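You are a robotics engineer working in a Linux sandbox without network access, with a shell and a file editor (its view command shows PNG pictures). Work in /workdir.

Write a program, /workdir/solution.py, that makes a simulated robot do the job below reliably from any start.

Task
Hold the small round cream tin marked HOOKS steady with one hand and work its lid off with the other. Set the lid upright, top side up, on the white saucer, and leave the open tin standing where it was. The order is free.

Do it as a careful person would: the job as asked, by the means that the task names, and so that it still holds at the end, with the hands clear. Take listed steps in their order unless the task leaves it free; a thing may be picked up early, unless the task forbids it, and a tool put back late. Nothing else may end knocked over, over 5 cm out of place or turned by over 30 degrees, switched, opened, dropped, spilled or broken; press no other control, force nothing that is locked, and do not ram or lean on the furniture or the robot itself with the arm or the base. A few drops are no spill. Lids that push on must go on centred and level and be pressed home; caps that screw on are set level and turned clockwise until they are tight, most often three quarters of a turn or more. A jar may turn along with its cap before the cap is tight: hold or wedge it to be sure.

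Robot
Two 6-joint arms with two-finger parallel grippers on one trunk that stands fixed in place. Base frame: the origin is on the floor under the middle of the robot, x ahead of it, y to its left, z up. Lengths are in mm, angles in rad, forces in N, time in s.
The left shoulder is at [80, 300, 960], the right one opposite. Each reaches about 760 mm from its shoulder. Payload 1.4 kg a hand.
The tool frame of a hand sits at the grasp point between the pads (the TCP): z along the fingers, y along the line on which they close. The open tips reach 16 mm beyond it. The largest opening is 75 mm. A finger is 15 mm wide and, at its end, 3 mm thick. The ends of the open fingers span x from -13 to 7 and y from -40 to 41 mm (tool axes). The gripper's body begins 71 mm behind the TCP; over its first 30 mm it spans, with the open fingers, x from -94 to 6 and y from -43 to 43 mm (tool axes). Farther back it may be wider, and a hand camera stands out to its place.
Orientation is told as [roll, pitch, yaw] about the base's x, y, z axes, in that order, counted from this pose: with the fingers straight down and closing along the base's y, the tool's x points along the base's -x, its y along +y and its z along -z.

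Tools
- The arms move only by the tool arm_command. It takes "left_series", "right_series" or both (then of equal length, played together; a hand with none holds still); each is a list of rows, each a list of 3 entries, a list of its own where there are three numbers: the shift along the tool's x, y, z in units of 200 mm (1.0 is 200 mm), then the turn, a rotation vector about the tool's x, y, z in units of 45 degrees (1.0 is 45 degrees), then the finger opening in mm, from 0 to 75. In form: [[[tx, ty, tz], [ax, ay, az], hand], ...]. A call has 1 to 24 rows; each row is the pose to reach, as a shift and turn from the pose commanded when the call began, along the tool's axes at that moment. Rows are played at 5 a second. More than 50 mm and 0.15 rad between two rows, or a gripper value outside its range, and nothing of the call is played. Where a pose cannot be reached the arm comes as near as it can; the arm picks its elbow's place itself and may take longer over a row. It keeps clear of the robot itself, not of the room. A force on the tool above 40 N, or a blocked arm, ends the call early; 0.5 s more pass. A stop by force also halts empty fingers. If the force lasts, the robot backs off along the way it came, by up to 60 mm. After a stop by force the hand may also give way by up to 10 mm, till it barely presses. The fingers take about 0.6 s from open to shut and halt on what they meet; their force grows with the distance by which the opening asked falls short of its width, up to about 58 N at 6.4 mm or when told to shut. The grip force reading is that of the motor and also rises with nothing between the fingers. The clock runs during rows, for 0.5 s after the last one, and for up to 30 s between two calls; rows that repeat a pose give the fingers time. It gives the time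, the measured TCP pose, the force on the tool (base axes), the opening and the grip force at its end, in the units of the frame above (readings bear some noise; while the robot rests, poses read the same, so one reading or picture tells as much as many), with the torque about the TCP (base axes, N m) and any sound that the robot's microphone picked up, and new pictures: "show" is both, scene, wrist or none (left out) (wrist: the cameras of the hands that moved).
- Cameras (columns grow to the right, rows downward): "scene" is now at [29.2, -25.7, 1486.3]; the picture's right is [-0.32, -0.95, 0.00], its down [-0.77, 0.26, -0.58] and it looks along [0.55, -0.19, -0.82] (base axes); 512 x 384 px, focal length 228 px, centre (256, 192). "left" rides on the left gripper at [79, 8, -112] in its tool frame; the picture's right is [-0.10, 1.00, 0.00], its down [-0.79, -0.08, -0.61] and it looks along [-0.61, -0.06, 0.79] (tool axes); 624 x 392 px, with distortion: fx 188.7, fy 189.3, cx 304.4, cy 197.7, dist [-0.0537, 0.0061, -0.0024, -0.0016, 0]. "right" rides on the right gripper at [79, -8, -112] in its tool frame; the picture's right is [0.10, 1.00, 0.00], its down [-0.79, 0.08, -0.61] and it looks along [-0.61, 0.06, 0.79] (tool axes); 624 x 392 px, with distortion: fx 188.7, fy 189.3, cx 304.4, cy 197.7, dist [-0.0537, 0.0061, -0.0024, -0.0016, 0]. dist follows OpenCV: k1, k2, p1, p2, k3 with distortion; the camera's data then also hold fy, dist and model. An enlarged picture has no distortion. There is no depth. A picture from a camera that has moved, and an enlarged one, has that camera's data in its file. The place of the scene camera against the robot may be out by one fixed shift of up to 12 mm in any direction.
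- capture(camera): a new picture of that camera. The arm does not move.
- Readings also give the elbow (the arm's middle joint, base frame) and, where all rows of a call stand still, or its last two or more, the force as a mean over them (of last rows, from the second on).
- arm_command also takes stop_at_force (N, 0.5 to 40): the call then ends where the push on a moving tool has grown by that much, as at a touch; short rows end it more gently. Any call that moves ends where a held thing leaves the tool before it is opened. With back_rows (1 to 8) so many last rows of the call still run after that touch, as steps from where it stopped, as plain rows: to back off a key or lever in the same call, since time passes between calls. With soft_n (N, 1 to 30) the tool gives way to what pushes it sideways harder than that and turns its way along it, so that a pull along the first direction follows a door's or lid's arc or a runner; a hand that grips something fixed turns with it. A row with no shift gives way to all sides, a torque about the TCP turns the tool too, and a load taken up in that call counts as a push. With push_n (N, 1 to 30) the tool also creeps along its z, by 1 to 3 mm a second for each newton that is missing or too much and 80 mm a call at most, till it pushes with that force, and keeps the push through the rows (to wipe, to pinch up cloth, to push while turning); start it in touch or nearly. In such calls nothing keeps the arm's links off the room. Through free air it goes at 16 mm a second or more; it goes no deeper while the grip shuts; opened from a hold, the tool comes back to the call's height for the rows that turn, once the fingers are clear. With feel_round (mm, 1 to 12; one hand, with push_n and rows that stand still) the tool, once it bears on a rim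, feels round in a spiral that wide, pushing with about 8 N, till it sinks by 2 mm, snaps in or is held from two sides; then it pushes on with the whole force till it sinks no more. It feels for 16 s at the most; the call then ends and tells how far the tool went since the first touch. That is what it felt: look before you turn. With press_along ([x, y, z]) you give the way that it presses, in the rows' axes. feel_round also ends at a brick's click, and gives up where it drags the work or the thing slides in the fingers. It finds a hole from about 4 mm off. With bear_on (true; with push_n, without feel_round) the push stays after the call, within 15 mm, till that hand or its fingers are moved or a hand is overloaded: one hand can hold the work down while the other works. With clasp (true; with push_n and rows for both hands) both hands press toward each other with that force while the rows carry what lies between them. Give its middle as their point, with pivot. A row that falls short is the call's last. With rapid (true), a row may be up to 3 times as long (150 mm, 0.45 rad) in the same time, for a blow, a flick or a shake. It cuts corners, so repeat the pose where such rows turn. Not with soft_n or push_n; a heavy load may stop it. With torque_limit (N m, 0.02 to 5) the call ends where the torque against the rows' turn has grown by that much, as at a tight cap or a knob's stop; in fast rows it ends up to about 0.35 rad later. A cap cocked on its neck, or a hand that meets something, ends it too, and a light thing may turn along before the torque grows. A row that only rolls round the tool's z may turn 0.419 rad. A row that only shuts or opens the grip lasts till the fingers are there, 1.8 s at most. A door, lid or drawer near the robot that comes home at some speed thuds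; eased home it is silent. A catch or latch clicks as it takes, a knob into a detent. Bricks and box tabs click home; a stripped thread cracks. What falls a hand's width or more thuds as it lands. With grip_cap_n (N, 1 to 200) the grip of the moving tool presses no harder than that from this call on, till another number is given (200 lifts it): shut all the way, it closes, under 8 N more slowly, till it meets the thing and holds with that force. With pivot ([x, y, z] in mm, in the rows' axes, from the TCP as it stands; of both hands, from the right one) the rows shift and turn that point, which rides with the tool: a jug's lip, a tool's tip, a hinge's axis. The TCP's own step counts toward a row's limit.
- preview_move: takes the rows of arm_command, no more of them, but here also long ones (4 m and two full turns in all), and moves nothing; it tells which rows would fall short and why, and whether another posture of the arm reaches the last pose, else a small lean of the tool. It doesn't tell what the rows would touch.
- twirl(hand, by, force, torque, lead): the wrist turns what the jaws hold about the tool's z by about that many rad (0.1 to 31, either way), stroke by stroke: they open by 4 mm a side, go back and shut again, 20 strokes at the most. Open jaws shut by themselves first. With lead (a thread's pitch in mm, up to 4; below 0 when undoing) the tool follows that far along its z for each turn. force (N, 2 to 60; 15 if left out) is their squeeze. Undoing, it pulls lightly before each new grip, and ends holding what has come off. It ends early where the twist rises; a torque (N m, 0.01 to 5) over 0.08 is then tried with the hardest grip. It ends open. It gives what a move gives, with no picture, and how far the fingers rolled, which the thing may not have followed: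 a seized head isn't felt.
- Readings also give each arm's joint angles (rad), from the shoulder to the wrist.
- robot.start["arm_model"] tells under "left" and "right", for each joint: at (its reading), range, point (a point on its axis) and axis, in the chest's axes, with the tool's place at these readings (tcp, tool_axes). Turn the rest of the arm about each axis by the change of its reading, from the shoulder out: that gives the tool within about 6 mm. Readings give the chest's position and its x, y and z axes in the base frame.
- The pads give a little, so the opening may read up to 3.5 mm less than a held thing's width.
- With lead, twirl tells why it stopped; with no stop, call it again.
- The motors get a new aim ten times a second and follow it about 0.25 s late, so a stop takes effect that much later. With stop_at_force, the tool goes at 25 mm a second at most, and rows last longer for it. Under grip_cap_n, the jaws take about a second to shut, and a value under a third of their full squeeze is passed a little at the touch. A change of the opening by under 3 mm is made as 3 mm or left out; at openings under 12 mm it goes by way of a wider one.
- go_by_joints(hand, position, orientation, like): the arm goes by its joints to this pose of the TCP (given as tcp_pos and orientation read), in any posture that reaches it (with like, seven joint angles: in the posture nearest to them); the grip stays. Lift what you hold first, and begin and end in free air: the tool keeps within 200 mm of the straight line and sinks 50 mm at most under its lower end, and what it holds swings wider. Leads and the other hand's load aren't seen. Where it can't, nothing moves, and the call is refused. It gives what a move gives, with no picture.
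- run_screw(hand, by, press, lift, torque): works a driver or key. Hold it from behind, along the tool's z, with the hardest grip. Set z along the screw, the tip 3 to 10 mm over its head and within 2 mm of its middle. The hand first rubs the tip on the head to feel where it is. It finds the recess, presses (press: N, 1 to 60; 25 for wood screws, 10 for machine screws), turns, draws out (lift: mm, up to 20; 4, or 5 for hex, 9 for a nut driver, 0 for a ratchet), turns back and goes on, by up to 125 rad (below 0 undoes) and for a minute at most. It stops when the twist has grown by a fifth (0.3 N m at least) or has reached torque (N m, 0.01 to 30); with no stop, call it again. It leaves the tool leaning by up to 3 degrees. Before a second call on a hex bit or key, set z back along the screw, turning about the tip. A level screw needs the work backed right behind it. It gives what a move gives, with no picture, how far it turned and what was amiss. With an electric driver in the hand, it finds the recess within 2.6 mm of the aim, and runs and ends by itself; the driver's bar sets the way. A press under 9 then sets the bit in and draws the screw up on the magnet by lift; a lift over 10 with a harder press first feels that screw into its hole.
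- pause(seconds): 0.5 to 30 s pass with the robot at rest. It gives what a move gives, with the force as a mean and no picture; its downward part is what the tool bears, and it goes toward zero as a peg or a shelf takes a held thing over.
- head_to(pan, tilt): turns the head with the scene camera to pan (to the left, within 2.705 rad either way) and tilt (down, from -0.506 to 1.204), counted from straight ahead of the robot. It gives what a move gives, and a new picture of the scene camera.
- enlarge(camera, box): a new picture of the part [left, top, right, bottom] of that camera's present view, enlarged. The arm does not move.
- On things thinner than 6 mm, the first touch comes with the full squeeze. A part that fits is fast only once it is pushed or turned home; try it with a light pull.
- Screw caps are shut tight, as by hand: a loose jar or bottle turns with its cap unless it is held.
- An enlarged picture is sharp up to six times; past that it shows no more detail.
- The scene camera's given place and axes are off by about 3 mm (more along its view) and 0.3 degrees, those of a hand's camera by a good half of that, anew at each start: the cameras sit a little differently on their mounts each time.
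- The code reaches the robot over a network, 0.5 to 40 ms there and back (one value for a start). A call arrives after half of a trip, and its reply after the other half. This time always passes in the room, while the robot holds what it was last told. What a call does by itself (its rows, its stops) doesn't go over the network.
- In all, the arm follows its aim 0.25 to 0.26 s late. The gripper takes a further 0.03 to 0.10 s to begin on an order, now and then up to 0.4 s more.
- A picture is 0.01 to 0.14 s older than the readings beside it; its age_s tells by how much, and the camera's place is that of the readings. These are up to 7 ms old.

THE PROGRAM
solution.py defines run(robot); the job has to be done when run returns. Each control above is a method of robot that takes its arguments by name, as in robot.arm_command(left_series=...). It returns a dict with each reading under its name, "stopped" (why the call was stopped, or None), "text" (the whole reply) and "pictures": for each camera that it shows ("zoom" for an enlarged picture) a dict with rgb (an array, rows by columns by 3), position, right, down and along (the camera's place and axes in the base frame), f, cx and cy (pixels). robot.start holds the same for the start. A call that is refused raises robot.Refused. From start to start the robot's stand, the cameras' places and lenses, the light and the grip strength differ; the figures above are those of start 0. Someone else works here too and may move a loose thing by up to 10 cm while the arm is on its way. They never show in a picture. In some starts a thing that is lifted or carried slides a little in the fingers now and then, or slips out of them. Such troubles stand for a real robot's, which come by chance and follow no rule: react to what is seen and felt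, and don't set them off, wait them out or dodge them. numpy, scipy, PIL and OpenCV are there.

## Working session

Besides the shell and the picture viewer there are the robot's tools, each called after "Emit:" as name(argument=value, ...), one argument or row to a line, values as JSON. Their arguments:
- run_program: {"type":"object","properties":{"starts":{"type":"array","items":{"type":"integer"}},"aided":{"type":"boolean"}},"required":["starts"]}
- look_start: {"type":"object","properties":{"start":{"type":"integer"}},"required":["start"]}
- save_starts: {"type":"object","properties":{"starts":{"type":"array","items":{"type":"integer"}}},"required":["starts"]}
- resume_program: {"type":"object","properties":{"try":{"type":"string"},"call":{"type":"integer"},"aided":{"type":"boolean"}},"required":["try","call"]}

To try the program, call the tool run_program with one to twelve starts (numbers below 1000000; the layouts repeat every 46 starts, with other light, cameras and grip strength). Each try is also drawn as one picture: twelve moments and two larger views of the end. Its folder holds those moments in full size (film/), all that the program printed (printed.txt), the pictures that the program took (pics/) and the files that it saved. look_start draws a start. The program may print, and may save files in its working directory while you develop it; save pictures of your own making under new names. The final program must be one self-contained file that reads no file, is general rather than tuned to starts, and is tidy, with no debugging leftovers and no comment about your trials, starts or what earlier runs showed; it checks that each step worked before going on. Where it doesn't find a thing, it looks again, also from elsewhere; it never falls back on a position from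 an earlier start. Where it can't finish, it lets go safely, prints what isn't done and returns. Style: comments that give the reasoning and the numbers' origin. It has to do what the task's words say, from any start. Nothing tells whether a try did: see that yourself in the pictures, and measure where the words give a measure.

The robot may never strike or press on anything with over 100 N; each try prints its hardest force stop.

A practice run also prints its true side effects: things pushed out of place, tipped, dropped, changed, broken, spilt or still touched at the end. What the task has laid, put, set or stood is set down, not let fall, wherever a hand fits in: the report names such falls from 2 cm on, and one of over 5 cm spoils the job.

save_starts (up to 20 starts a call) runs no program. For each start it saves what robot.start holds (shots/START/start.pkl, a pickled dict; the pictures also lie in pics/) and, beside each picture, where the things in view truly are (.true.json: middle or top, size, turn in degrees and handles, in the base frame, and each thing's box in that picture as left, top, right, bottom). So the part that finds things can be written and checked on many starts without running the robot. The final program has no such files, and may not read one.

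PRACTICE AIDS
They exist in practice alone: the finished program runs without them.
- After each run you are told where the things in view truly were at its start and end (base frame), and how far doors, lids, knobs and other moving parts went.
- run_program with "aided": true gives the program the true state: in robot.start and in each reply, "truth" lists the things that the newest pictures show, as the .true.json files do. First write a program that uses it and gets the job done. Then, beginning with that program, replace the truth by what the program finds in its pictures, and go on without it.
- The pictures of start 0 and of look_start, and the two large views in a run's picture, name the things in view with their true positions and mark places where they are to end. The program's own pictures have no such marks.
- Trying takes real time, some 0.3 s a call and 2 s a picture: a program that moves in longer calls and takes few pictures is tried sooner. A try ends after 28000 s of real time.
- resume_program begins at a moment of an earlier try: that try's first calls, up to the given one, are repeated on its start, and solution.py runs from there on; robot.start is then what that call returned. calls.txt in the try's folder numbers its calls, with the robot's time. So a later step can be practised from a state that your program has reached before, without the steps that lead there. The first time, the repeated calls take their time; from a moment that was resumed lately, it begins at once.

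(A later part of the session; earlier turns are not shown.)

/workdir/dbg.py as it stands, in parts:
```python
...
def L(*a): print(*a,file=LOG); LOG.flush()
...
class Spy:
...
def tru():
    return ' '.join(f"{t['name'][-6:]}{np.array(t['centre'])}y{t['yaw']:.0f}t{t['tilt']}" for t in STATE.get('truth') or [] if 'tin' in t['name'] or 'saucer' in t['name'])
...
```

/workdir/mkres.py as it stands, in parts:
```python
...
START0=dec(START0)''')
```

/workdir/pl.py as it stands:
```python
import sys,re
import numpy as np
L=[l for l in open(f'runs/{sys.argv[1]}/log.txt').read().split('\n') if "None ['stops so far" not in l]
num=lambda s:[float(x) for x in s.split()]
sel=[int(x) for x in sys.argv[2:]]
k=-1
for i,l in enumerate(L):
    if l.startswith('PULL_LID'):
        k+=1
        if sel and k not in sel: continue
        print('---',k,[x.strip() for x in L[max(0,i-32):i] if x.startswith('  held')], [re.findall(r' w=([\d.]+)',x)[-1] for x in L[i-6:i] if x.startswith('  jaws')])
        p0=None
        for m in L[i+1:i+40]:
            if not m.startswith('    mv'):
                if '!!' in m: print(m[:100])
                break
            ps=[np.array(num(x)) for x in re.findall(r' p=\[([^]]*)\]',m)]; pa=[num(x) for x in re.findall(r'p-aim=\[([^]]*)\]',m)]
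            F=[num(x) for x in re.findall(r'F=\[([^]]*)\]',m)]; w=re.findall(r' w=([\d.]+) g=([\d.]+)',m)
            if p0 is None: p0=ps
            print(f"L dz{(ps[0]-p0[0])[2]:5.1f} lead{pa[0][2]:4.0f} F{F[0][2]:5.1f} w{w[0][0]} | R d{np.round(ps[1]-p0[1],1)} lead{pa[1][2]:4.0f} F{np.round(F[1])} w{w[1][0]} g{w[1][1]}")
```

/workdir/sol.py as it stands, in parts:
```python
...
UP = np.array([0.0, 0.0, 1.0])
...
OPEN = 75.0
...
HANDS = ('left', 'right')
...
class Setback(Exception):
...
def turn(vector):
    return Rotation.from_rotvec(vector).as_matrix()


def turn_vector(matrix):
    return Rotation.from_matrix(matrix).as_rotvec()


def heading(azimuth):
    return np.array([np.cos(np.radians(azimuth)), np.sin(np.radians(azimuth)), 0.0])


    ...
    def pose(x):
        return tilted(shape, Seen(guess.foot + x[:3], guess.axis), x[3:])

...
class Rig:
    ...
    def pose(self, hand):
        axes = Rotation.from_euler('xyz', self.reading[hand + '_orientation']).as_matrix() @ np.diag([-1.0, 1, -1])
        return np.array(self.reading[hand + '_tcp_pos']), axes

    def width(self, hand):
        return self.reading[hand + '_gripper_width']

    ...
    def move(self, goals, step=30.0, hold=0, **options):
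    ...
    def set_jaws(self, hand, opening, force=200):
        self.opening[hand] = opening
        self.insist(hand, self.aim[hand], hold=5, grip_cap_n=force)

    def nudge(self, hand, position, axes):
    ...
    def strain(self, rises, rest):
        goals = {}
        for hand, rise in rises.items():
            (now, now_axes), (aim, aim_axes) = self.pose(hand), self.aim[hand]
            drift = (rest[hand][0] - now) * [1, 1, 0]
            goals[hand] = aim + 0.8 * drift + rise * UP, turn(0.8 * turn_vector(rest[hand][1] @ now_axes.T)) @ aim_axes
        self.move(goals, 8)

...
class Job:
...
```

```bash
cd /workdir && python3 pl.py 035_start47; python3 pl.py 035_start45;  grep -A12 "^CARRY_TO" runs/035_start47/log.txt | tail -14 | cut -c1-220
```

```text
--- 0 ['held left az=-91 s=1.7 side=-0.4 h=12.9 th=50.0 roll=0.3 w=64.8', 'held right az=70 s=11.5 side=1.3 h=43.3 th=40.3 roll=-0.1 w=71.2'] ['72.0', '71.6', '71.2']
L dz  0.0 lead   6 F  2.0 w64.8 | R d[0. 0. 0.] lead  -8 F[ 1.  1. -2.] w71.2 g42.1
L dz  1.1 lead  14 F  5.0 w64.8 | R d[-0.2 -1.4  1.7] lead -14 F[-0. -1. -5.] w71.2 g42.1
L dz  0.9 lead  21 F  5.7 w64.8 | R d[-0.4 -1.9  3.1] lead -19 F[-1.  0. -6.] w71.2 g41.9
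L dz  0.9 lead  28 F  5.8 w64.8 | R d[ 0.1 -3.5  4.3] lead -25 F[ 4.  3. -6.] w71.2 g40.4
L dz  1.2 lead  36 F  7.3 w64.8 | R d[-1.6 -4.   6. ] lead -30 F[ 1. -0. -5.] w70.4 g30.4
L dz  0.3 lead  42 F  8.6 w64.8 | R d[-1.6 -4.4  6.5] lead -37 F[ 6.  2. -6.] w70.4 g29.7
L dz  0.2 lead  48 F  9.8 w64.8 | R d[-1.5 -4.3  6.6] lead -44 F[ 0.  0. -7.] w70.0 g29.1
L dz -0.3 lead  55 F 10.5 w64.8 | R d[-1.1 -4.5  6.8] lead -50 F[ 0. -1. -7.] w70.0 g29.4
L dz -1.0 lead  61 F 12.5 w64.8 | R d[-0.2 -4.5  7.5] lead -57 F[ 8.  1. -6.] w70.0 g28.7
L dz -1.1 lead  68 F 12.8 w64.8 | R d[-0.1 -4.4  7.4] lead -64 F[ -3.  -3. -11.] w70.0 g28.6
L dz -1.7 lead  75 F 14.9 w64.8 | R d[-0.2 -4.5  8.4] lead -70 F[ -2.  -3. -11.] w69.6 g32.0
   !! 108 99.8 None ['heard: pop']
--- 0 ['held left az=-91 s=2.7 side=-0.4 h=14.2 th=50.1 roll=-0.1 w=64.5', 'held right az=69 s=11.3 side=0.9 h=44.9 th=40.2 roll=-0.1 w=71.9'] ['72.8', '72.4', '71.9']
L dz  0.0 lead   7 F  2.2 w64.5 | R d[0. 0. 0.] lead  -2 F[-8. -3. -2.] w71.7 g49.3
L dz -1.1 lead  13 F  3.5 w64.5 | R d[ 1.  -1.2  0.1] lead  -9 F[ 8.  1. -0.] w71.5 g47.9
L dz -1.6 lead  20 F  4.3 w64.5 | R d[ 0.6 -0.9 -0.2] lead -16 F[-4. -3. -3.] w71.5 g47.6
L dz -2.0 lead  26 F  5.7 w64.5 | R d[ 0.7 -0.9  0.2] lead -23 F[ 4.  1. -3.] w71.5 g47.7
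L dz -2.8 lead  32 F  8.1 w64.5 | R d[ 0.7 -1.2  0.3] lead -30 F[ 7.  3. -3.] w71.5 g47.4
L dz -3.1 lead  39 F  8.9 w64.5 | R d[ 0.6 -0.9  0.6] lead -36 F[-0. -0. -8.] w71.5 g48.0
L dz -2.7 lead  46 F  9.8 w64.5 | R d[-0.2 -1.8  3.1] lead -41 F[-1. -0. -8.] w71.5 g31.8
L dz -3.0 lead  53 F 12.2 w64.5 | R d[-1.  -1.8  3.9] lead -47 F[ 0.  0. -9.] w71.1 g30.5
L dz -2.9 lead  60 F 14.6 w64.5 | R d[-1.6 -3.3  6.2] lead -52 F[ 3.  0. -8.] w69.7 g28.2
L dz -3.4 lead  67 F 15.0 w64.5 | R d[-1.6 -3.1  6.7] lead -58 F[ 2. -0. -9.] w69.7 g27.5
L dz -3.8 lead  73 F 17.8 w64.5 | R d[-1.3 -3.   7.1] lead -65 F[ -3.  -3. -10.] w69.7 g27.5
L dz -4.4 lead  80 F 17.9 w64.5 | R d[-0.8 -2.9  7.6] lead -71 F[ -4.  -4. -12.] w69.5 g26.8
L dz -4.5 lead  87 F 19.4 w64.5 | R d[-0.3 -2.8  8. ] lead -78 F[  2.  -2. -12.] w69.5 g26.3
   !! 117 101.9 None ['heard: pop']
--
CARRY_TO 109 102.2 [70]
   !! 110 104.5 stopped in row 5 (right hand): the held thing left the tool; the commanded pose is now the measured one ['stopped in row 5 (right hand): the held thing left the tool; the commanded pose is now the measure
   xx move a move ended early (stopped in row 5 (right hand): the held thing left the tool; the commanded pose is now the measured one)
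   xx go a move ended early (stopped in row 5 (right hand): the held thing left the tool; the commanded pose is now the measured one)
   xx carry_to a move ended early (stopped in row 5 (right hand): the held thing left the tool; the commanded pose is now the measured one)
   xx open_tin a move ended early (stopped in row 5 (right hand): the held thing left the tool; the commanded pose is now the measured one)
LET_GO 110 104.5 []
RELEASE 110 104.5 []
  jaws 112 (75.0,) r p=[528.7 -32.8 939.3] p-aim=[0.  0.  0.1] rot=[-0.   0.   0.1] F=[-2.2 -1.  -0.4] w=75.2 g=0.1
LOWER 114 109.7 []
    mv 115 l p=[534.4  36.  887.5] p-aim=[ 0.2 -2.2  3.8] rot=[-0.3 -0.2 -0. ] F=[0.2 0.4 2.1] w=64.8 g=53.7
    mv 116 l p=[534.9  36.8 887.5] p-aim=[ 0.6 -1.6  7.8] rot=[-0.3 -0.3  0. ] F=[ 4.8 -0.3  3.5] w=64.8 g=54.2
    mv 117 l p=[534.5  36.3 887.2] p-aim=[ 0.5 -1.7 11.5] rot=[-0.4 -0.3 -0. ] F=[ 7.1 -0.9  5.4] w=64.8 g=54.1
```

```bash
cd /workdir && cat > pops.py <<'E'
import sys,re,glob,collections
import numpy as np
num=lambda s:[float(x) for x in s.split()]
D=collections.defaultdict(list)
for d in sorted(glob.glob('runs/0*')):
    try: L=[l for l in open(d+'/log.txt').read().split('\n') if "None ['stops so far" not in l]
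    except: continue
    run=int(d[5:8]); st=int(d.split('start')[1].split('_')[0]) if 'start' in d else -1
    if run<int(sys.argv[1]): continue
    for i,l in enumerate(L):
        if l.startswith('PULL_LID'):
            rows=[];pop=None
            for m in L[i+1:i+40]:
                if 'pop' in m: pop=len(rows); break
                if not m.startswith('    mv'): break
                try:
                    pa=[num(x) for x in re.findall(r'p-aim=\[([^]]*)\]',m)]; w=re.findall(r' w=([\d.]+) g=([\d.]+)',m)
                    rows.append((pa[1][2],float(w[1][0]),float(w[1][1])))
                except: break
            if not rows: continue
            h=[x for x in L[max(0,i-32):i] if x.startswith('  held right')]
            g=dict(re.findall(r'(\w+)=([-\d.]+)',h[-1])) if h else {}
            D[st].append(f"{run}:{'P' if pop is not None else 'x'}{-rows[-1][0]:.0f}(h{g.get('h')} {rows[0][1]}>{rows[-1][1]} g{rows[-1][2]:.0f})")
for st in sorted(D): print(st,' '.join(D[st]))
E
python3 pops.py 20
```

```text
1 23:P27(h45.6 73.6>73.6 g53) 25:P33(h43.7 73.6>73.2 g51)
2 23:P30(h45.2 73.7>73.5 g56) 25:P26(h44.0 72.2>71.7 g52) 28:P9(h44.9 71.7>71.1 g49)
3 25:P20(h43.2 73.6>73.6 g58) 25:x7(h42.9 72.9>72.5 g53) 27:P27(h45.9 72.5>72.2 g53)
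4 21:x26(h50.9 71.1>69.5 g19) 23:P41(h45.4 73.0>72.6 g50) 27:P27(h44.9 72.6>72.2 g54)
5 21:P57(h51.2 73.5>73.0 g51) 27:P55(h46.2 71.8>71.2 g50) 28:P38(h47.1 73.0>72.5 g50)
7 23:P27(h45.5 73.2>72.8 g46)
14 28:P52(h45.6 72.3>71.2 g42)
15 25:P25(h43.5 74.0>73.6 g46)
17 28:P35(h45.6 72.0>71.8 g54)
18 28:P30(h45.0 72.9>72.6 g45) 32:P26(h46.2 72.3>72.0 g48) 33:P27(h45.1 72.9>72.6 g48)
19 28:P22(h44.9 71.8>71.6 g45)
20 28:P32(h45.1 71.4>70.2 g42)
21 28:P31(h45.8 72.0>71.6 g49)
22 32:P33(h44.3 72.2>71.2 g44)
23 32:P26(h44.3 72.4>72.4 g55) 33:P26(h45.5 73.2>72.9 g53)
24 32:P15(h45.5 71.4>71.4 g52)
25 32:P27(h45.9 71.3>70.7 g53)
26 32:P36(h46.2 72.1>72.1 g56)
27 32:P30(h45.4 71.7>71.7 g49)
28 32:P22(h43.5 71.7>71.7 g54) 33:P24(h45.5 73.3>73.0 g52)
29 32:P32(h44.7 72.5>72.2 g55)
30 32:P25(h44.6 71.8>71.4 g53)
31 32:P35(h44.5 72.2>72.0 g47) 33:P37(h45.4 73.4>72.4 g44)
32 32:x18(h46.7 71.6>69.7 g49) 32:P48(h43.7 71.8>71.0 g46)
33 33:P38(h45.8 72.6>72.3 g51)
34 33:P24(h47.0 72.5>72.5 g48)
35 34:P34(h45.9 72.4>72.4 g56)
36 34:P25(h45.2 71.9>70.8 g46)
37 34:P31(h44.2 72.6>72.3 g56)
38 34:P20(h46.0 72.0>72.0 g40)
39 34:P46(h46.1 71.9>71.6 g53)
40 34:P30(h46.3 72.5>72.2 g51)
41 35:P27(h45.2 72.6>72.3 g47)
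42 35:P21(h45.9 72.4>72.0 g54)
43 35:P28(h45.9 72.6>72.2 g55)
44 35:P33(h44.8 72.0>71.6 g50)
45 35:P78(h44.9 71.7>69.5 g26)
46 35:x98(h44.1 72.0>69.0 g26) 35:x82(h45.4 71.4>69.1 g27) 35:x76(h44.4 70.6>69.0 g26) 35:x80(h45.6 72.1>69.0 g26) 35:x69(h44.2 70.8>69.1 g26) 35:P24(h44.2 72.6>72.5 g56)
47 35:P70(h43.3 71.2>69.6 g32)
48 35:P16(h46.0 71.4>71.4 g55)
49 35:P20(h43.9 72.4>72.0 g52)
50 35:P29(h46.2 72.5>72.5 g56)
51 35:P26(h45.5 71.4>71.0 g50)
52 35:P30(h45.5 71.7>71.7 g40)
```

```bash
cd /workdir && cat mkres.py; echo ------; cat expG.py; echo -----; cat res18.py | head -c 1200; echo; sed -n 88,100p runs/035_start46/calls.txt | cut -c1-200; ls runs/035_start46 runs/035_start46/film
```

```text
import pickle,sys,numpy as np
s=pickle.load(open(f'shots/{sys.argv[1]}/start.pkl','rb'))
def c(x):
    if isinstance(x,dict): return {k:c(v) for k,v in x.items() if k not in('text','truth')}
    if isinstance(x,np.ndarray): return ('Z',x.shape) if x.ndim==3 else ('A',x.tolist())
    return x
print('START0='+repr(c(s)))
print('''def dec(x):
    if isinstance(x,dict): return {k:dec(v) for k,v in x.items()}
    if isinstance(x,tuple) and x[0]=='Z': return np.zeros(x[1],np.uint8)
    if isinstance(x,tuple) and x[0]=='A': return np.array(x[1])
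    return x
START0=dec(START0)''')
------
def run(robot):
    spy=Spy(robot); now=robot.start; spy.start=START0
    try:
        job=Job(spy); rig=job.rig; rig.reading=now; H='right'
        rig.camera_error[H]=np.array([-1,-1.8,-2.5])
        p,R=rig.pose(H); rig.aim[H]=(p-[0.5,-0.5,1.6],R); rig.opening[H]=OPEN
        def lk(tag):
            spy.enlarge(camera=H,box=[150,0,462,196])
            print(tag,rig.pose(H)[0],rig.width(H),rig.reading[H+'_contact_force'],tru()[28:])
        rig.set_jaws(H,SHUT); lk('shut')
        c=p+R@[-5,0,16]
        for k in range(2):
            for deg in (8,14,0):
                T=turn(np.radians(deg)*R[:,1]); rig.move({H:(c+T@(p-c)-3*UP,T@R)},12); lk(f'tilt{deg}')
        rig.set_jaws(H,OPEN); lk('open')
        job.back_off(H,34,16,8); lk('back')
    except Exception as e: print(traceback.format_exc())
-----
START0={'stopped': None, 'time': 0.0, 'left_tcp_pos': [399.1, 299.0, 885.0], 'left_orientation': [0.007, -0.009, -0.01], 'left_contact_force': [-0.2, -1.1, 0.2], 'left_wrist_torque': [0.0, -0.01, 0.01], 'left_gripper_width': 75.0, 'left_grasp_force': 0.1, 'left_joint angles': [0.007, 0.466, 0.0, 1.627, 1.04, 1.578, -0.005], 'left_elbow': [198.9, 298.9, 1196.0], 'right_tcp_pos': [398.0, -299.6, 884.4], 'right_orientation': [-0.005, -0.004, 0.01], 'right_contact_force': [0.4, -0.4, -0.7], 'right_wrist_torque': [-0.02, 0.02, 0.02], 'right_gripper_width': 75.0, 'right_grasp_force': 0.0, 'right_joint angles': [0.003, 0.468, 0.0, 1.628, 1.042, 1.576, -0.005], 'right_elbow': [199.1, -299.1, 1196.0], 'chest position': [0.1, -0.0, 959.9], 'chest axes': [[1.0, 0.0, 0.0], [0.0, 1.0, 0.0], [0.0, 0.0, 1.0]], 'head pan, tilt': [-0.321, 0.93], 'pictures': {'scene': {'position': ('A', [30.9, -25.7, 1488.3]), 'right': ('A', [-0.3165, -0.9486,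 0.0]), 'down': ('A', [-0.7601, 0.2536, -0.5983]), 'along': ('A', [0.5675, -0.1893, -0.8013]), 'f': 248.1, 'cx': 256.0, 'cy': 192.0, 'age_s': 0.046, 'rgb': ('Z', (384, 512, 3))}, 'right': {'position': ('A', [318.4, -307.2, 996.6]), 'right': ('A', [-0.1071, 0.99
88 79.4 s arm_command
89 80.1 s arm_command
90 80.9 s arm_command
91 80.9 s enlarge
92 83.0 s arm_command
93 84.7 s arm_command
94 86.4 s arm_command
95 86.5 s enlarge
96 87.4 s arm_command
97 88.3 s arm_command
98 89.0 s arm_command
99 89.7 s arm_command
100 90.4 s arm_command
runs/035_start46:
calls.txt
film
film.png
log.txt
pics
printed.txt
shots.pkl
solution.py

runs/035_start46/film:
00_0s.png
01_18s.png
02_49s.png
03_74s.png
04_96s.png
05_129s.png
06_163s.png
07_226s.png
08_275s.png
09_341s.png
10_444s.png
11_482s.png
```

Emit:
save_starts(
  starts=[45,46,47],
)

```text
shots/45: start.pkl, pics/000_scene.true.json, pics/000_right.true.json, pics/000_left.true.json
shots/46: start.pkl, pics/000_scene.true.json, pics/000_right.true.json, pics/000_left.true.json
shots/47: start.pkl, pics/000_scene.true.json, pics/000_right.true.json, pics/000_left.true.json
```

```bash
cd /workdir && sed -n '1,3p;55,62p;73,80p' runs/035_start46/log.txt | cut -c1-200
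```

```text
PARK None None []
  jump 2 r p=[ 478.9 -470.4 1001.5] p-aim=[-1.1 -0.4  1.5] rot=[-0.1 -0.4 -0.1] F=[-5.7  2.8 -3.8] w=75.0 g=0.0
  jump 4 l p=[ 479.5  470.5 1001.8] p-aim=[-0.5  0.5  1.8] rot=[ 0.1 -0.2  0.1] F=[-5.2 -2.1 -3.1] w=75.0 g=0.1
  look 68 left #14 TIN_TOP [534.5  21.4 852.1] ax[ 4.2 -1.7] q=0.81 sc=0.87 s=8.1 side=-0.7 h=16.2 th=49.8 roll=-0.1 w=75.0 | tin[531.  23. 886.]y-72t0 in lid[531.  23. 908.]y-72t0 saucer[ 630. -200. 
  look 72 left #15 TIN_TOP [534.8  21.6 852.2] ax[ 4.2 -1.8] q=0.71 sc=0.91 s=2.2 side=0.7 h=15.2 th=50.0 roll=0.1 w=75.0 | tin[531.  23. 886.]y-72t0 in lid[531.  23. 908.]y-72t0 saucer[ 630. -200.  8
  CLOSE az=-91.0 n=7 s=2.2 side=0.7 h=15.2 th=50.0 roll=0.1 w=75.0
  jaws 73 (55, 25) l p=[536.5  37.9 876.2] p-aim=[0.4 0.8 4. ] rot=[-0.4 -0.   0.1] F=[-6.4  0.9 -0.3] w=64.8 g=21.8
  jaws 74 (55, 200) l p=[536.9  37.7 876.2] p-aim=[0.8 0.6 4. ] rot=[-0.5 -0.3  0.1] F=[2.1 0.4 0.9] w=64.5 g=55.7
  SQ left CLOSED_TIN 64.5 64.5
  look 75 left #16 TIN_TOP [534.5  21.1 852.5] ax[ 4.2 -1.8] q=0.71 sc=0.89 s=2.5 side=-0.4 h=14.8 th=50.1 roll=0.0 w=64.5 | tin[531.  22. 886.]y-72t0 in lid[531.  22. 908.]y-72t0 saucer[ 630. -200.  
  held left az=-91 s=2.5 side=-0.4 h=14.8 th=50.1 roll=0.0 w=64.5
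  CLOSE az=69.8 n=7 s=10.4 side=0.4 h=44.9 th=40.0 roll=-0.1 w=75.0
  jaws 92 (66, 6) r p=[525.2   1.1 906.7] p-aim=[ 2.8 -0.6  8.5] rot=[ 0.4 -1.1 -0.3] F=[-0.5 -0.7  0.3] w=72.8 g=9.8
  jaws 93 (66, 25) r p=[525.2   1.2 906.7] p-aim=[ 2.8 -0.5  8.5] rot=[ 0.4 -1.1 -0.2] F=[-2.3 -0.2  0.8] w=72.5 g=21.1
  jaws 94 (66, 200) r p=[525.2   1.2 906.7] p-aim=[ 2.8 -0.5  8.5] rot=[ 0.4 -1.1 -0.3] F=[ 1.7 -0.3  2.2] w=72.0 g=44.1
  SQ right CLOSED_TIN 72.0 72.0
  look 95 right #22 CLOSED_TIN [534.2  24.6 855.5] ax[-1.   1.7] q=0.75 sc=0.66 s=10.7 side=1.2 h=44.1 th=40.0 roll=-0.3 w=72.0 | tin[531.  22. 886.]y-72t0 in lid[531.  22. 908.]y-72t0 saucer[ 630. -2
  held right az=70 s=10.7 side=1.2 h=44.1 th=40.0 roll=-0.3 w=72.0
PULL_LID 95 86.4 []
```

```bash
cd /workdir && python3 mkres.py 46 > res46.py && cat > expJ.py <<'E'
def run(robot):
    spy=Spy(robot); now=robot.start; spy.start=START0
    try:
        job=Job(spy); rig=job.rig; rig.reading=spy.pause(seconds=.5)
        for h,pa,rot,op in (('left',[0.8,.6,4],[-.5,-.3,.1],55),('right',[2.8,-.5,8.5],[.4,-1.1,-.3],66)):
            p,R=rig.pose(h); rig.aim[h]=(p-pa,turn(np.radians(rot)).T@R); rig.opening[h]=op
        rest={h:rig.pose(h) for h in HANDS}
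        def lk(tag,pic):
            if pic:
                for h in HANDS:
                    z=spy.enlarge(camera=h,box=[150,20,462,216])['pictures']['zoom']; cv2.imwrite(f'p_{h}_{tag}.png',z['rgb'][...,::-1])
            r=rig.reading
            print(tag,[np.round((rig.pose(h)[0]-rest[h][0]),1).tolist() for h in HANDS],np.round(np.degrees(turn_vector(rest['right'][1].T@rig.pose('right')[1])),1),rig.width('right'),r['right_grasp_force'],r['right_contact_force'][2],r['left_contact_force'][2],tru()[:70] if pic else '')
        lk('a',1)
        for k in range(17):
            rig.strain({'left':-7,'right':7},rest); lk(k,k in(2,8,14))
            if 'pop' in rig.reading['text']: print('POP'); break
    except Exception as e: print(traceback.format_exc()[-300:])
E
cat sol.py dbg.py res46.py expJ.py > solution.py
```

```text
(no output)
```

Emit:
resume_program(
  try="035_start46",
  call=95,
  aided=true,
)

```text
start 46: the program ran to its end; ended at 101 s after 25 calls; force stops 0; side effects: tin is still touched; picture: runs/037_start46/film.png
truly, at the start (base frame, mm): tin middle [670.0, 0.0, 886.0], turned -90.0 degrees; pink-rimmed saucer middle [630.0, -200.0, 868.0], turned -90.0 degrees; marker pen middle [780.0, -310.0, 869.0], turned -82.0 degrees; tin lid middle [670.0, 0.0, 908.0], turned -90.0 degrees; contents card middle [805.0, -170.0, 860.0], turned -90.0 degrees; wrapped bundle middle [830.0, 350.0, 888.0], turned -80.0 degrees; rabbit figurine middle [809.0, 471.0, 910.0], turned 160.0 degrees
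truly, at the end (base frame, mm): tin middle [532.0, 19.0, 892.0], turned -71.0 degrees; tin lid middle [533.0, 21.0, 914.0], turned -73.0 degrees; pink-rimmed saucer middle [630.0, -200.0, 868.0], turned -90.0 degrees; rubber stamp middle [790.0, -20.0, 898.0], turned -90.0 degrees; small parcel middle [832.0, 160.0, 905.0], turned -90.0 degrees; contents card middle [805.0, -170.0, 860.0], turned -90.0 degrees; ink pad middle [875.0, -30.0, 866.0], turned -90.0 degrees; marker pen middle [780.0, -310.0, 869.0], turned -82.0 degrees; parcel scale tare key middle [960.0, 90.0, 895.0], slid to -0.0 (shut 0.0, open 3.0); wrapped bundle middle [830.0, 350.0, 888.0], turned -80.0 degrees
truly, parts that move: label dial turns from 0 (shut) to 180 (open) degrees: 0 at the start, 0 to 0 on the way, 0 at the end; label printer print key slides from 0 (shut) to 3 (open) mm: -0 at the start, -0 to -0 on the way, -0 at the end; parcel scale tare key slides from 0 (shut) to 3 (open) mm: -0 at the start, -0 to -0 on the way, -0 at the end
a [[0.0, 0.0, 0.0], [0.0, 0.0, 0.0]] [0. 0. 0.] 72.0 44.3 2.1 1.2 tin[531.  22. 886.]y-72t0 in lid[531.  22. 908.]y-72t0 saucer[ 630. -2
0 [[0.5, 0.6, -0.6], [0.1, -0.1, 0.2]] [0. 0. 0.] 72.0 44.0 -0.8 3.2 
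1 [[-0.1, -2.2, -0.3], [0.1, -3.3, 1.5]] [0.  1.2 0.1] 71.5 35.1 -4.4 4.1 
2 [[0.0, -2.0, -0.7], [-0.4, -2.9, 2.2]] [-0.   1.4  0. ] 71.2 33.6 -3.2 6.0 tin[531.  20. 886.]y-72t1 in lid[531.  21. 909.]y-72t1 saucer[ 630. -2
3 [[0.5, -1.1, -1.1], [-0.5, -2.8, 2.4]] [-0.   1.4  0.1] 71.2 33.2 -4.2 6.9 
4 [[0.3, -1.5, -1.2], [-0.8, -2.9, 2.8]] [-0.   1.4  0.1] 71.2 32.9 -4.7 8.1 
5 [[0.0, -1.8, -1.8], [-0.9, -2.8, 2.8]] [0.1 1.3 0.2] 71.2 32.2 -5.4 9.4 
6 [[0.1, -1.6, -2.1], [-0.8, -2.9, 3.1]] [0.1 1.2 0.3] 71.2 32.8 -8.6 7.8 
7 [[0.2, -1.7, -2.3], [-0.9, -3.0, 4.0]] [0.1 1.  0.6] 71.1 32.0 -6.4 12.0 
8 [[-0.1, -1.6, -2.7], [-1.4, -3.9, 4.8]] [-0.2  1.1  1.4] 70.2 32.8 -8.8 14.3 tin[531.  20. 887.]y-72t1 in lid[531.  21. 909.]y-74t1 saucer[ 630. -2
9 [[-0.3, -1.7, -2.7], [-1.8, -4.2, 5.6]] [-0.2  1.3  1.6] 70.0 32.1 -11.0 15.3 
10 [[1.1, -2.0, -2.3], [-1.4, -4.7, 7.2]] [-0.1  1.4  1.6] 69.8 31.1 -12.2 17.5 
11 [[1.4, -1.9, -2.3], [-0.8, -4.8, 7.9]] [0.  1.4 1.3] 69.6 29.5 -11.4 19.1 
12 [[2.3, -1.6, -2.1], [0.1, -4.9, 10.4]] [0.  1.5 0.9] 69.1 27.0 -10.2 21.0 
13 [[2.5, -1.6, -2.7], [0.5, -5.0, 10.3]] [0.2 1.4 1. ] 69.1 26.5 -12.3 22.7 
14 [[2.7, -1.6, -3.0], [0.5, -5.1, 11.6]] [0.3 1.5 1. ] 68.8 24.2 -13.7 22.8 tin[534.  20. 888.]y-72t2 in lid[534.  21. 911.]y-74t3 saucer[ 630. -2
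a,**k)
           ~^^^^^^^^
  File "solution.py", line 350, in move
    raise Setback(f"a move ended early ({self.reading['stopped'] or 'out of reach'})")
<run_path>.Setback: a move ended early (stopped in row 2 (right hand): the held thing left the tool; the commanded pose is now the measured one)
```

```bash
cd /workdir && python3 - <<'E'
import cv2,numpy as np
d='runs/037_start46/'
rows=[np.hstack([cv2.imread(d+f'p_{h}_{t}.png') for t in ('a','14')]) for h in ('right','left')]
im=np.vstack(rows); print(im.shape); cv2.imwrite('pics/v.png',cv2.resize(im,None,fx=1200/im.shape[1],fy=1200/im.shape[1],interpolation=cv2.INTER_AREA))
E
```

```text
(776, 1248, 3)
```

View /workdir/pics/v.png

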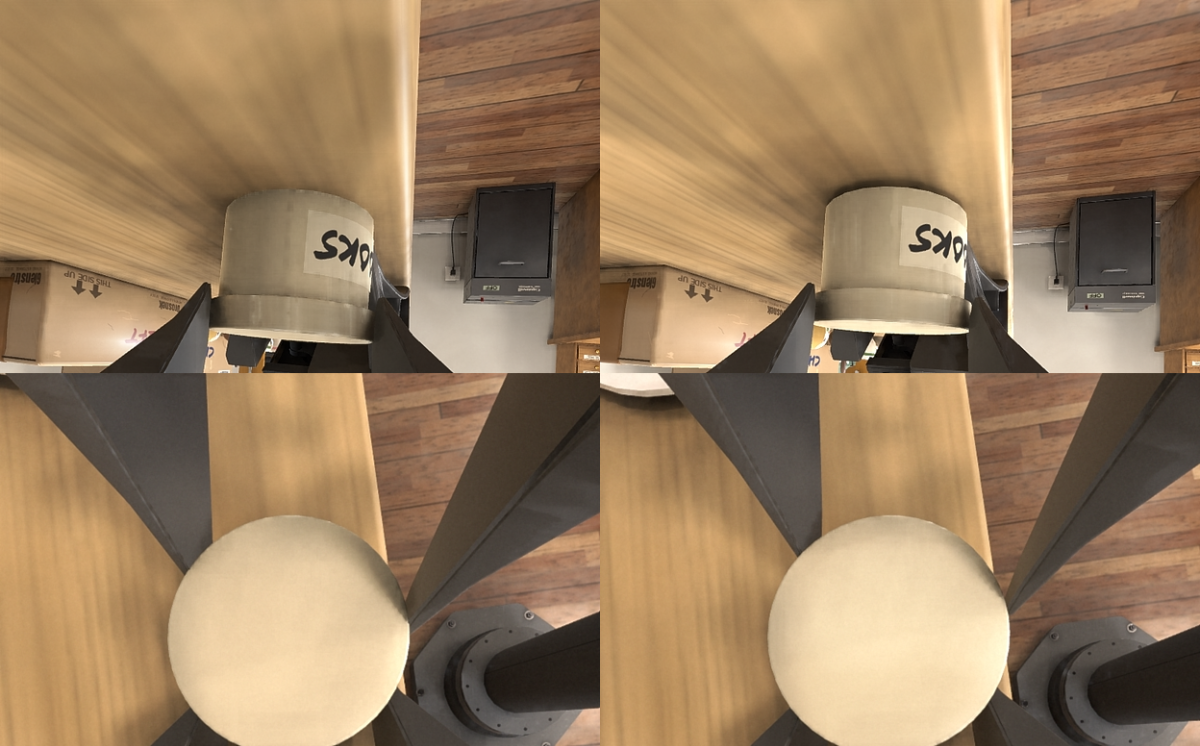

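```bash
cd /workdir && cat > expJ.py <<'E'
def run(robot):
    spy=Spy(robot); now=robot.start; spy.start=START0
    try:
        job=Job(spy); rig=job.rig; rig.reading=spy.pause(seconds=.5)
        for h,pa,rot,op in (('left',[0.8,.6,4],[-.5,-.3,.1],55),('right',[2.8,-.5,8.5],[.4,-1.1,-.3],66)):
            p,R=rig.pose(h); rig.aim[h]=(p-pa,turn(np.radians(rot)).T@R); rig.opening[h]=op
        def lk(tag,pic=0):
            if pic: spy.enlarge(camera='right',box=[150,20,462,216])
            r=rig.reading
            print(tag,[np.round((rig.pose(h)[0]-rest[h][0]),1).tolist()[2] for h in HANDS],np.round(np.degrees(turn_vector(rig.pose('right')[1]@rest['right'][1].T)),1),rig.width('right'),r['right_grasp_force'],r['right_contact_force'][2],r['left_contact_force'][2],tru()[:58] if pic else '','POP' if 'pop' in r['text'] else '')
            return 'pop' in r['text']
        if MODE=='A':
            p,R=rig.pose('right'); rig.set_jaws('right',OPEN)
            for k in range(4): rig.nudge('right',p+1.2*heading(70),R)
            for f in (6,25,200): rig.set_jaws('right',66,f)
        rest={h:rig.pose(h) for h in HANDS}
        lk('a',1)
        for k in range(17 if MODE=='A' else 5):
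            rig.strain({'left':-7,'right':7},rest)
            if lk(k): return
        if MODE in 'BC':
            ax=heading(70) if MODE=='B' else UP
            p,R=rig.aim['right']; c=rig.pose('right')[0]+R@[-5,0,16]+11*heading(70); c=c+(p-rig.pose('right')[0])
            for a in (4,8,12,6,0,-4,-8,-12,-6,0):
                T=turn(np.radians(a)*ax); rig.move({'right':(c+T@(p-c),T@R)},12)
                if lk(f'{a}',a in(12,-12,0)): return
    except Exception as e: print(traceback.format_exc()[-120:])
E
(cat sol.py dbg.py res46.py expJ.py; echo "MODE='A'") > solution.py
```

```text
(no output)
```

Emit:
resume_program(
  try="035_start46",
  call=95,
  aided=true,
)

```text
start 46: the program ran to its end; ended at 112 s after 26 calls; force stops 0; side effects: tin is still touched; tin/cap is still touched; picture: runs/038_start46/film.png
truly, at the start (base frame, mm): tin middle [670.0, 0.0, 886.0], turned -90.0 degrees; pink-rimmed saucer middle [630.0, -200.0, 868.0], turned -90.0 degrees; marker pen middle [780.0, -310.0, 869.0], turned -82.0 degrees; tin lid middle [670.0, 0.0, 908.0], turned -90.0 degrees; contents card middle [805.0, -170.0, 860.0], turned -90.0 degrees; wrapped bundle middle [830.0, 350.0, 888.0], turned -80.0 degrees; rabbit figurine middle [809.0, 471.0, 910.0], turned 160.0 degrees
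truly, at the end (base frame, mm): tin middle [534.0, 21.0, 889.0], turned -72.0 degrees; tin lid middle [534.0, 23.0, 912.0], turned -74.0 degrees; pink-rimmed saucer middle [630.0, -200.0, 868.0], turned -90.0 degrees; rubber stamp middle [790.0, -20.0, 898.0], turned -90.0 degrees; small parcel middle [832.0, 160.0, 905.0], turned -90.0 degrees; contents card middle [805.0, -170.0, 860.0], turned -90.0 degrees; ink pad middle [875.0, -30.0, 866.0], turned -90.0 degrees; marker pen middle [780.0, -310.0, 869.0], turned -82.0 degrees; parcel scale tare key middle [960.0, 90.0, 895.0], slid to -0.0 (shut 0.0, open 3.0); wrapped bundle middle [830.0, 350.0, 888.0], turned -80.0 degrees
truly, parts that move: parcel scale tare key slides from 0 (shut) to 3 (open) mm: -0 at the start, -0 to -0 on the way, -0 at the end
a [0.0, 0.0] [0. 0. 0.] 72.1 51.9 0.3 1.6 tin[531.  22. 886.]y-72t0 in lid[531.  22. 908.]y-72t0 sau 
0 [-0.3, 0.3] [-0.2  0.1  0. ] 71.8 50.7 -2.9 4.5  
1 [-0.1, 2.0] [-1.   0.3  0.1] 71.5 48.7 -3.9 5.3  
2 [-0.3, 2.3] [-1.1  0.3 -0. ] 71.5 34.8 -5.2 6.5  
3 [-1.1, 2.6] [-1.2  0.4 -0.1] 71.5 34.6 -5.7 6.2  
4 [-1.4, 3.0] [-1.3  0.6 -0.2] 71.2 33.4 -6.0 8.0  
5 [-2.0, 3.8] [-1.5  0.8 -0.5] 71.1 31.6 -9.6 8.7  
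6 [-1.9, 4.0] [-1.3  0.8 -0.4] 71.1 31.7 -7.0 14.7  
7 [-2.1, 5.1] [-1.3  1.5 -1. ] 70.3 32.1 -8.3 13.9  
8 [-1.9, 6.4] [-1.1  1.6 -1.1] 70.0 31.0 -9.0 15.6  
9 [-1.8, 7.3] [-0.9  1.5 -1.1] 69.9 30.1 -9.0 16.7  
10 [-1.6, 8.4] [-0.9  1.5 -0.9] 69.8 29.7 -11.9 16.8  
11 [-1.8, 8.8] [-0.9  1.3 -0.9] 69.8 28.8 -12.4 18.8  
12 [-2.1, 9.8] [-1.   1.3 -0.6] 69.5 27.8 -10.2 19.9  
13 [-2.6, 11.1] [-1.   1.1 -0.9] 69.1 26.3 -11.3 20.6  
14 [-3.2, 12.3] [-1.2  1.  -0.7] 69.1 25.1 -12.9 22.7  
ck: a move ended early (stopped in row 1 (right hand): the arm was blocked; the commanded pose is now the measured one)
```

```bash
cd /workdir && (cat sol.py dbg.py res46.py expJ.py; echo "MODE='B'") > solution.py
```

```text
(no output)
```

Emit:
resume_program(
  try="035_start46",
  call=95,
  aided=true,
)

```text
start 46: the program ran to its end; ended at 95 s after 10 calls; force stops 0; side effects: tin is still touched; picture: runs/039_start46/film.png
truly, at the start (base frame, mm): tin middle [670.0, 0.0, 886.0], turned -90.0 degrees; pink-rimmed saucer middle [630.0, -200.0, 868.0], turned -90.0 degrees; marker pen middle [780.0, -310.0, 869.0], turned -82.0 degrees; tin lid middle [670.0, 0.0, 908.0], turned -90.0 degrees; contents card middle [805.0, -170.0, 860.0], turned -90.0 degrees; wrapped bundle middle [830.0, 350.0, 888.0], turned -80.0 degrees; rabbit figurine middle [809.0, 471.0, 910.0], turned 160.0 degrees
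truly, at the end (base frame, mm): tin middle [534.0, 20.0, 888.0], turned -71.0 degrees; tin lid middle [534.0, 21.0, 910.0], turned -73.0 degrees; pink-rimmed saucer middle [630.0, -200.0, 868.0], turned -90.0 degrees; rubber stamp middle [790.0, -20.0, 898.0], turned -90.0 degrees; small parcel middle [832.0, 160.0, 905.0], turned -90.0 degrees; contents card middle [805.0, -170.0, 860.0], turned -90.0 degrees; ink pad middle [875.0, -30.0, 866.0], turned -90.0 degrees; marker pen middle [780.0, -310.0, 869.0], turned -82.0 degrees; parcel scale tare key middle [960.0, 90.0, 895.0], slid to -0.0 (shut 0.0, open 3.0); wrapped bundle middle [830.0, 350.0, 888.0], turned -80.0 degrees
truly, parts that move: parcel scale tare key slides from 0 (shut) to 3 (open) mm: -0 at the start, -0 to -0 on the way, -0 at the end
a [0.0, 0.0] [0. 0. 0.] 72.0 44.4 1.9 0.2 tin[531.  22. 886.]y-72t0 in lid[531.  22. 908.]y-72t0 sau 
0 [-0.3, 0.1] [ 0.   0.  -0.1] 72.0 44.2 -0.9 3.6  
1 [-0.1, 1.9] [-1.1  0.5  0.2] 71.4 34.4 -2.2 4.7  
2 [-0.4, 2.2] [-1.3  0.6  0.1] 71.2 33.0 -4.1 5.2  
3 [-0.8, 2.3] [-1.3  0.6  0.1] 71.1 33.2 -5.5 8.4  
4 [-1.4, 3.5] [-1.4  1.1 -0.5] 70.3 32.0 -3.6 8.3  
4 [-1.4, 4.7] [-1.2  3.6 -0.8] 69.8 29.6 -4.9 7.8  
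8 [-0.9, 5.4] [-0.6  6.5 -1. ] 69.8 29.2 -5.1 7.7  
e ended early (stopped in row 2 (right hand): the held thing left the tool; the commanded pose is now the measured one)
```

```bash
cd /workdir && (cat sol.py dbg.py res46.py expJ.py; echo "MODE='C'") > solution.py
```

```text
(no output)
```

Emit:
resume_program(
  try="035_start46",
  call=95,
  aided=true,
)

```text
start 46: the program ran to its end; ended at 96 s after 10 calls; force stops 0; side effects: tin is still touched; picture: runs/040_start46/film.png
truly, at the start (base frame, mm): tin middle [670.0, 0.0, 886.0], turned -90.0 degrees; pink-rimmed saucer middle [630.0, -200.0, 868.0], turned -90.0 degrees; marker pen middle [780.0, -310.0, 869.0], turned -82.0 degrees; tin lid middle [670.0, 0.0, 908.0], turned -90.0 degrees; contents card middle [805.0, -170.0, 860.0], turned -90.0 degrees; wrapped bundle middle [830.0, 350.0, 888.0], turned -80.0 degrees; rabbit figurine middle [809.0, 471.0, 910.0], turned 160.0 degrees
truly, at the end (base frame, mm): tin middle [532.0, 20.0, 887.0], turned -72.0 degrees; tin lid middle [532.0, 20.0, 910.0], turned -69.0 degrees; pink-rimmed saucer middle [630.0, -200.0, 868.0], turned -90.0 degrees; rubber stamp middle [790.0, -20.0, 898.0], turned -90.0 degrees; small parcel middle [832.0, 160.0, 905.0], turned -90.0 degrees; contents card middle [805.0, -170.0, 860.0], turned -90.0 degrees; ink pad middle [875.0, -30.0, 866.0], turned -90.0 degrees; marker pen middle [780.0, -310.0, 869.0], turned -82.0 degrees; parcel scale tare key middle [960.0, 90.0, 895.0], slid to -0.0 (shut 0.0, open 3.0); wrapped bundle middle [830.0, 350.0, 888.0], turned -80.0 degrees
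truly, parts that move: parcel scale tare key slides from 0 (shut) to 3 (open) mm: -0 at the start, -0 to -0 on the way, -0 at the end
a [0.0, 0.0] [0. 0. 0.] 72.0 44.4 1.9 0.2 tin[531.  22. 886.]y-72t0 in lid[531.  22. 908.]y-72t0 sau 
0 [-0.3, 0.3] [0. 0. 0.] 72.0 44.1 -0.6 3.2  
1 [-0.1, 1.7] [-1.2  0.5 -0. ] 71.5 34.8 -2.6 4.6  
2 [-0.8, 2.4] [-1.2  0.5 -0. ] 71.4 33.9 -4.8 4.7  
3 [-1.0, 2.4] [-1.2  0.5  0. ] 71.2 33.9 -4.1 9.1  
4 [-1.6, 2.9] [-1.2  0.6 -0.1] 71.2 32.2 -5.3 8.5  
4 [-1.3, 4.3] [-1.5  1.5  2. ] 69.8 30.5 -5.7 8.0  
8 [-1.2, 5.1] [-1.3  2.1  5.4] 69.1 27.3 -5.2 7.7  
e ended early (stopped in row 2 (right hand): the held thing left the tool; the commanded pose is now the measured one)
```

```bash
cd /workdir && sed -i 's/p+1.2\*heading(70)/p+2.4*heading(70)/' expJ.py && (cat sol.py dbg.py res46.py expJ.py; echo "MODE='A'") > solution.py; python3 pl.py 035_start46 2 3 4 | cut -c1-120 | awk '/^---/{n=0} n++<6'
```

```text
--- 2 ['held left az=-91 s=2.1 side=-0.5 h=15.0 th=50.0 roll=-0.2 w=64.5', 'held right az=69 s=13.0 side=1.1 h=44.4 th=4
L dz  0.0 lead   2 F  1.2 w64.5 | R d[0. 0. 0.] lead  -8 F[-5. -2. -2.] w70.6 g30.4
L dz  0.6 lead   9 F  3.9 w64.3 | R d[-1.  -1.1  1.9] lead -13 F[ 2.  0. -4.] w70.3 g32.9
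L dz  0.1 lead  16 F  4.0 w64.5 | R d[-1.  -1.6  2.4] lead -19 F[-5. -2. -5.] w70.3 g33.8
L dz  0.7 lead  23 F  4.6 w64.5 | R d[-1.2 -2.   4. ] lead -25 F[-1. -0. -6.] w70.2 g32.4
L dz -0.2 lead  29 F  3.5 w64.5 | R d[-1.2 -2.9  4.2] lead -32 F[-2. -2. -7.] w70.0 g31.5
--- 3 ['held left az=-91 s=3.9 side=0.2 h=13.7 th=49.9 roll=0.0 w=64.3', 'held right az=71 s=11.2 side=1.0 h=45.6 th=40.
L dz  0.0 lead   7 F  2.4 w64.3 | R d[0. 0. 0.] lead  -7 F[-1. -1. -3.] w72.1 g44.1
L dz  0.2 lead  14 F  5.0 w64.3 | R d[-1.5 -2.7  1.3] lead -12 F[-6. -3. -4.] w70.6 g34.9
L dz  1.0 lead  22 F  4.5 w64.3 | R d[-1.5 -3.6  2.9] lead -18 F[-3. -2. -6.] w70.3 g32.7
L dz  0.9 lead  29 F  6.3 w64.3 | R d[-1.5 -4.   4.3] lead -23 F[ 8.  1. -3.] w70.3 g32.4
L dz  0.4 lead  36 F  7.2 w64.3 | R d[-1.6 -4.3  4.5] lead -30 F[-6. -3. -7.] w70.2 g33.0
--- 4 ['held left az=-91 s=2.9 side=-0.8 h=13.7 th=49.8 roll=0.1 w=64.6', 'held right az=68 s=12.8 side=0.8 h=44.2 th=40
L dz  0.0 lead   6 F  2.4 w64.5 | R d[0. 0. 0.] lead  -7 F[-4. -1. -4.] w70.8 g31.5
L dz  0.8 lead  14 F  4.8 w64.5 | R d[-0.8 -1.4  2. ] lead -12 F[ 4.  2. -2.] w70.3 g33.2
L dz  0.8 lead  21 F  6.8 w64.5 | R d[-0.9 -1.5  2.7] lead -18 F[-6. -3. -6.] w70.2 g32.5
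L dz  1.0 lead  28 F  5.6 w64.5 | R d[-0.7 -3.   4.4] lead -24 F[ 9.  4. -4.] w70.0 g32.1
L dz  0.3 lead  34 F  7.0 w64.5 | R d[-0.9 -2.5  4.3] lead -31 F[-1.  0. -6.] w70.0 g31.5
```

Emit:
resume_program(
  try="035_start46",
  call=95,
  aided=true,
)

```text
start 46: the program ran to its end; ended at 112 s after 27 calls; force stops 0; side effects: tin is still touched; tin/cap is still touched; picture: runs/041_start46/film.png
truly, at the start (base frame, mm): tin middle [670.0, 0.0, 886.0], turned -90.0 degrees; pink-rimmed saucer middle [630.0, -200.0, 868.0], turned -90.0 degrees; marker pen middle [780.0, -310.0, 869.0], turned -82.0 degrees; tin lid middle [670.0, 0.0, 908.0], turned -90.0 degrees; contents card middle [805.0, -170.0, 860.0], turned -90.0 degrees; wrapped bundle middle [830.0, 350.0, 888.0], turned -80.0 degrees; rabbit figurine middle [809.0, 471.0, 910.0], turned 160.0 degrees
truly, at the end (base frame, mm): tin middle [535.0, 21.0, 888.0], turned -71.0 degrees; tin lid middle [535.0, 23.0, 910.0], turned -75.0 degrees; pink-rimmed saucer middle [630.0, -200.0, 868.0], turned -90.0 degrees; rubber stamp middle [790.0, -20.0, 898.0], turned -90.0 degrees; small parcel middle [832.0, 160.0, 905.0], turned -90.0 degrees; contents card middle [805.0, -170.0, 860.0], turned -90.0 degrees; ink pad middle [875.0, -30.0, 866.0], turned -90.0 degrees; marker pen middle [780.0, -310.0, 869.0], turned -82.0 degrees; parcel scale tare key middle [960.0, 90.0, 895.0], slid to -0.0 (shut 0.0, open 3.0); wrapped bundle middle [830.0, 350.0, 888.0], turned -80.0 degrees
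truly, parts that move: parcel scale tare key slides from 0 (shut) to 3 (open) mm: -0 at the start, -0 to -0 on the way, -0 at the end
a [0.0, 0.0] [0. 0. 0.] 72.5 52.8 2.4 1.1 tin[532.  23. 886.]y-72t0 in lid[532.  23. 908.]y-72t0 sau 
0 [-0.2, 0.4] [0. 0. 0.] 72.3 51.7 0.4 3.2  
1 [-0.5, 1.4] [-0.8  0.2  0.1] 71.7 48.2 -3.6 5.0  
2 [-0.6, 2.4] [-1.4  0.5 -0. ] 71.4 34.8 -3.7 6.6  
3 [-1.1, 3.3] [-1.6  0.5 -0.4] 71.1 33.1 -3.0 5.2  
4 [-1.6, 3.2] [-1.6  0.6 -0.3] 71.1 32.7 -5.3 9.0  
5 [-2.0, 3.8] [-1.5  0.6 -0.5] 71.1 32.6 -6.8 11.9  
6 [-2.1, 4.0] [-1.5  0.7 -0.5] 71.1 32.0 -7.6 10.2  
7 [-2.5, 4.1] [-1.3  0.7 -0.7] 71.0 32.7 -7.1 12.9  
8 [-2.7, 4.8] [-0.3  1.5 -0.9] 70.2 33.1 -7.2 14.1  
9 [-2.9, 6.2] [-0.6  1.6 -1.1] 69.9 31.8 -10.1 14.8  
10 [-2.2, 8.3] [-0.7  1.5 -0.8] 69.8 30.7 -7.8 18.1  
11 [-2.6, 8.6] [-0.8  1.4 -0.9] 69.6 29.6 -11.7 18.5  
12 [-2.5, 10.0] [-1.1  1.3 -0.6] 69.5 28.1 -12.2 18.7  
13 [-3.0, 10.4] [-1.1  1.2 -0.7] 69.5 28.3 -12.5 21.2  
14 [-3.3, 10.3] [-1.   1.1 -0.5] 69.5 27.4 -11.2 22.2  
15 [-3.8, 10.9] [-0.9  0.9 -0.6] 69.3 28.2 -13.0 23.0  
16 [-4.0, 11.7] [-1.   0.8 -0.7] 69.3 27.4 -11.2 26.8
```

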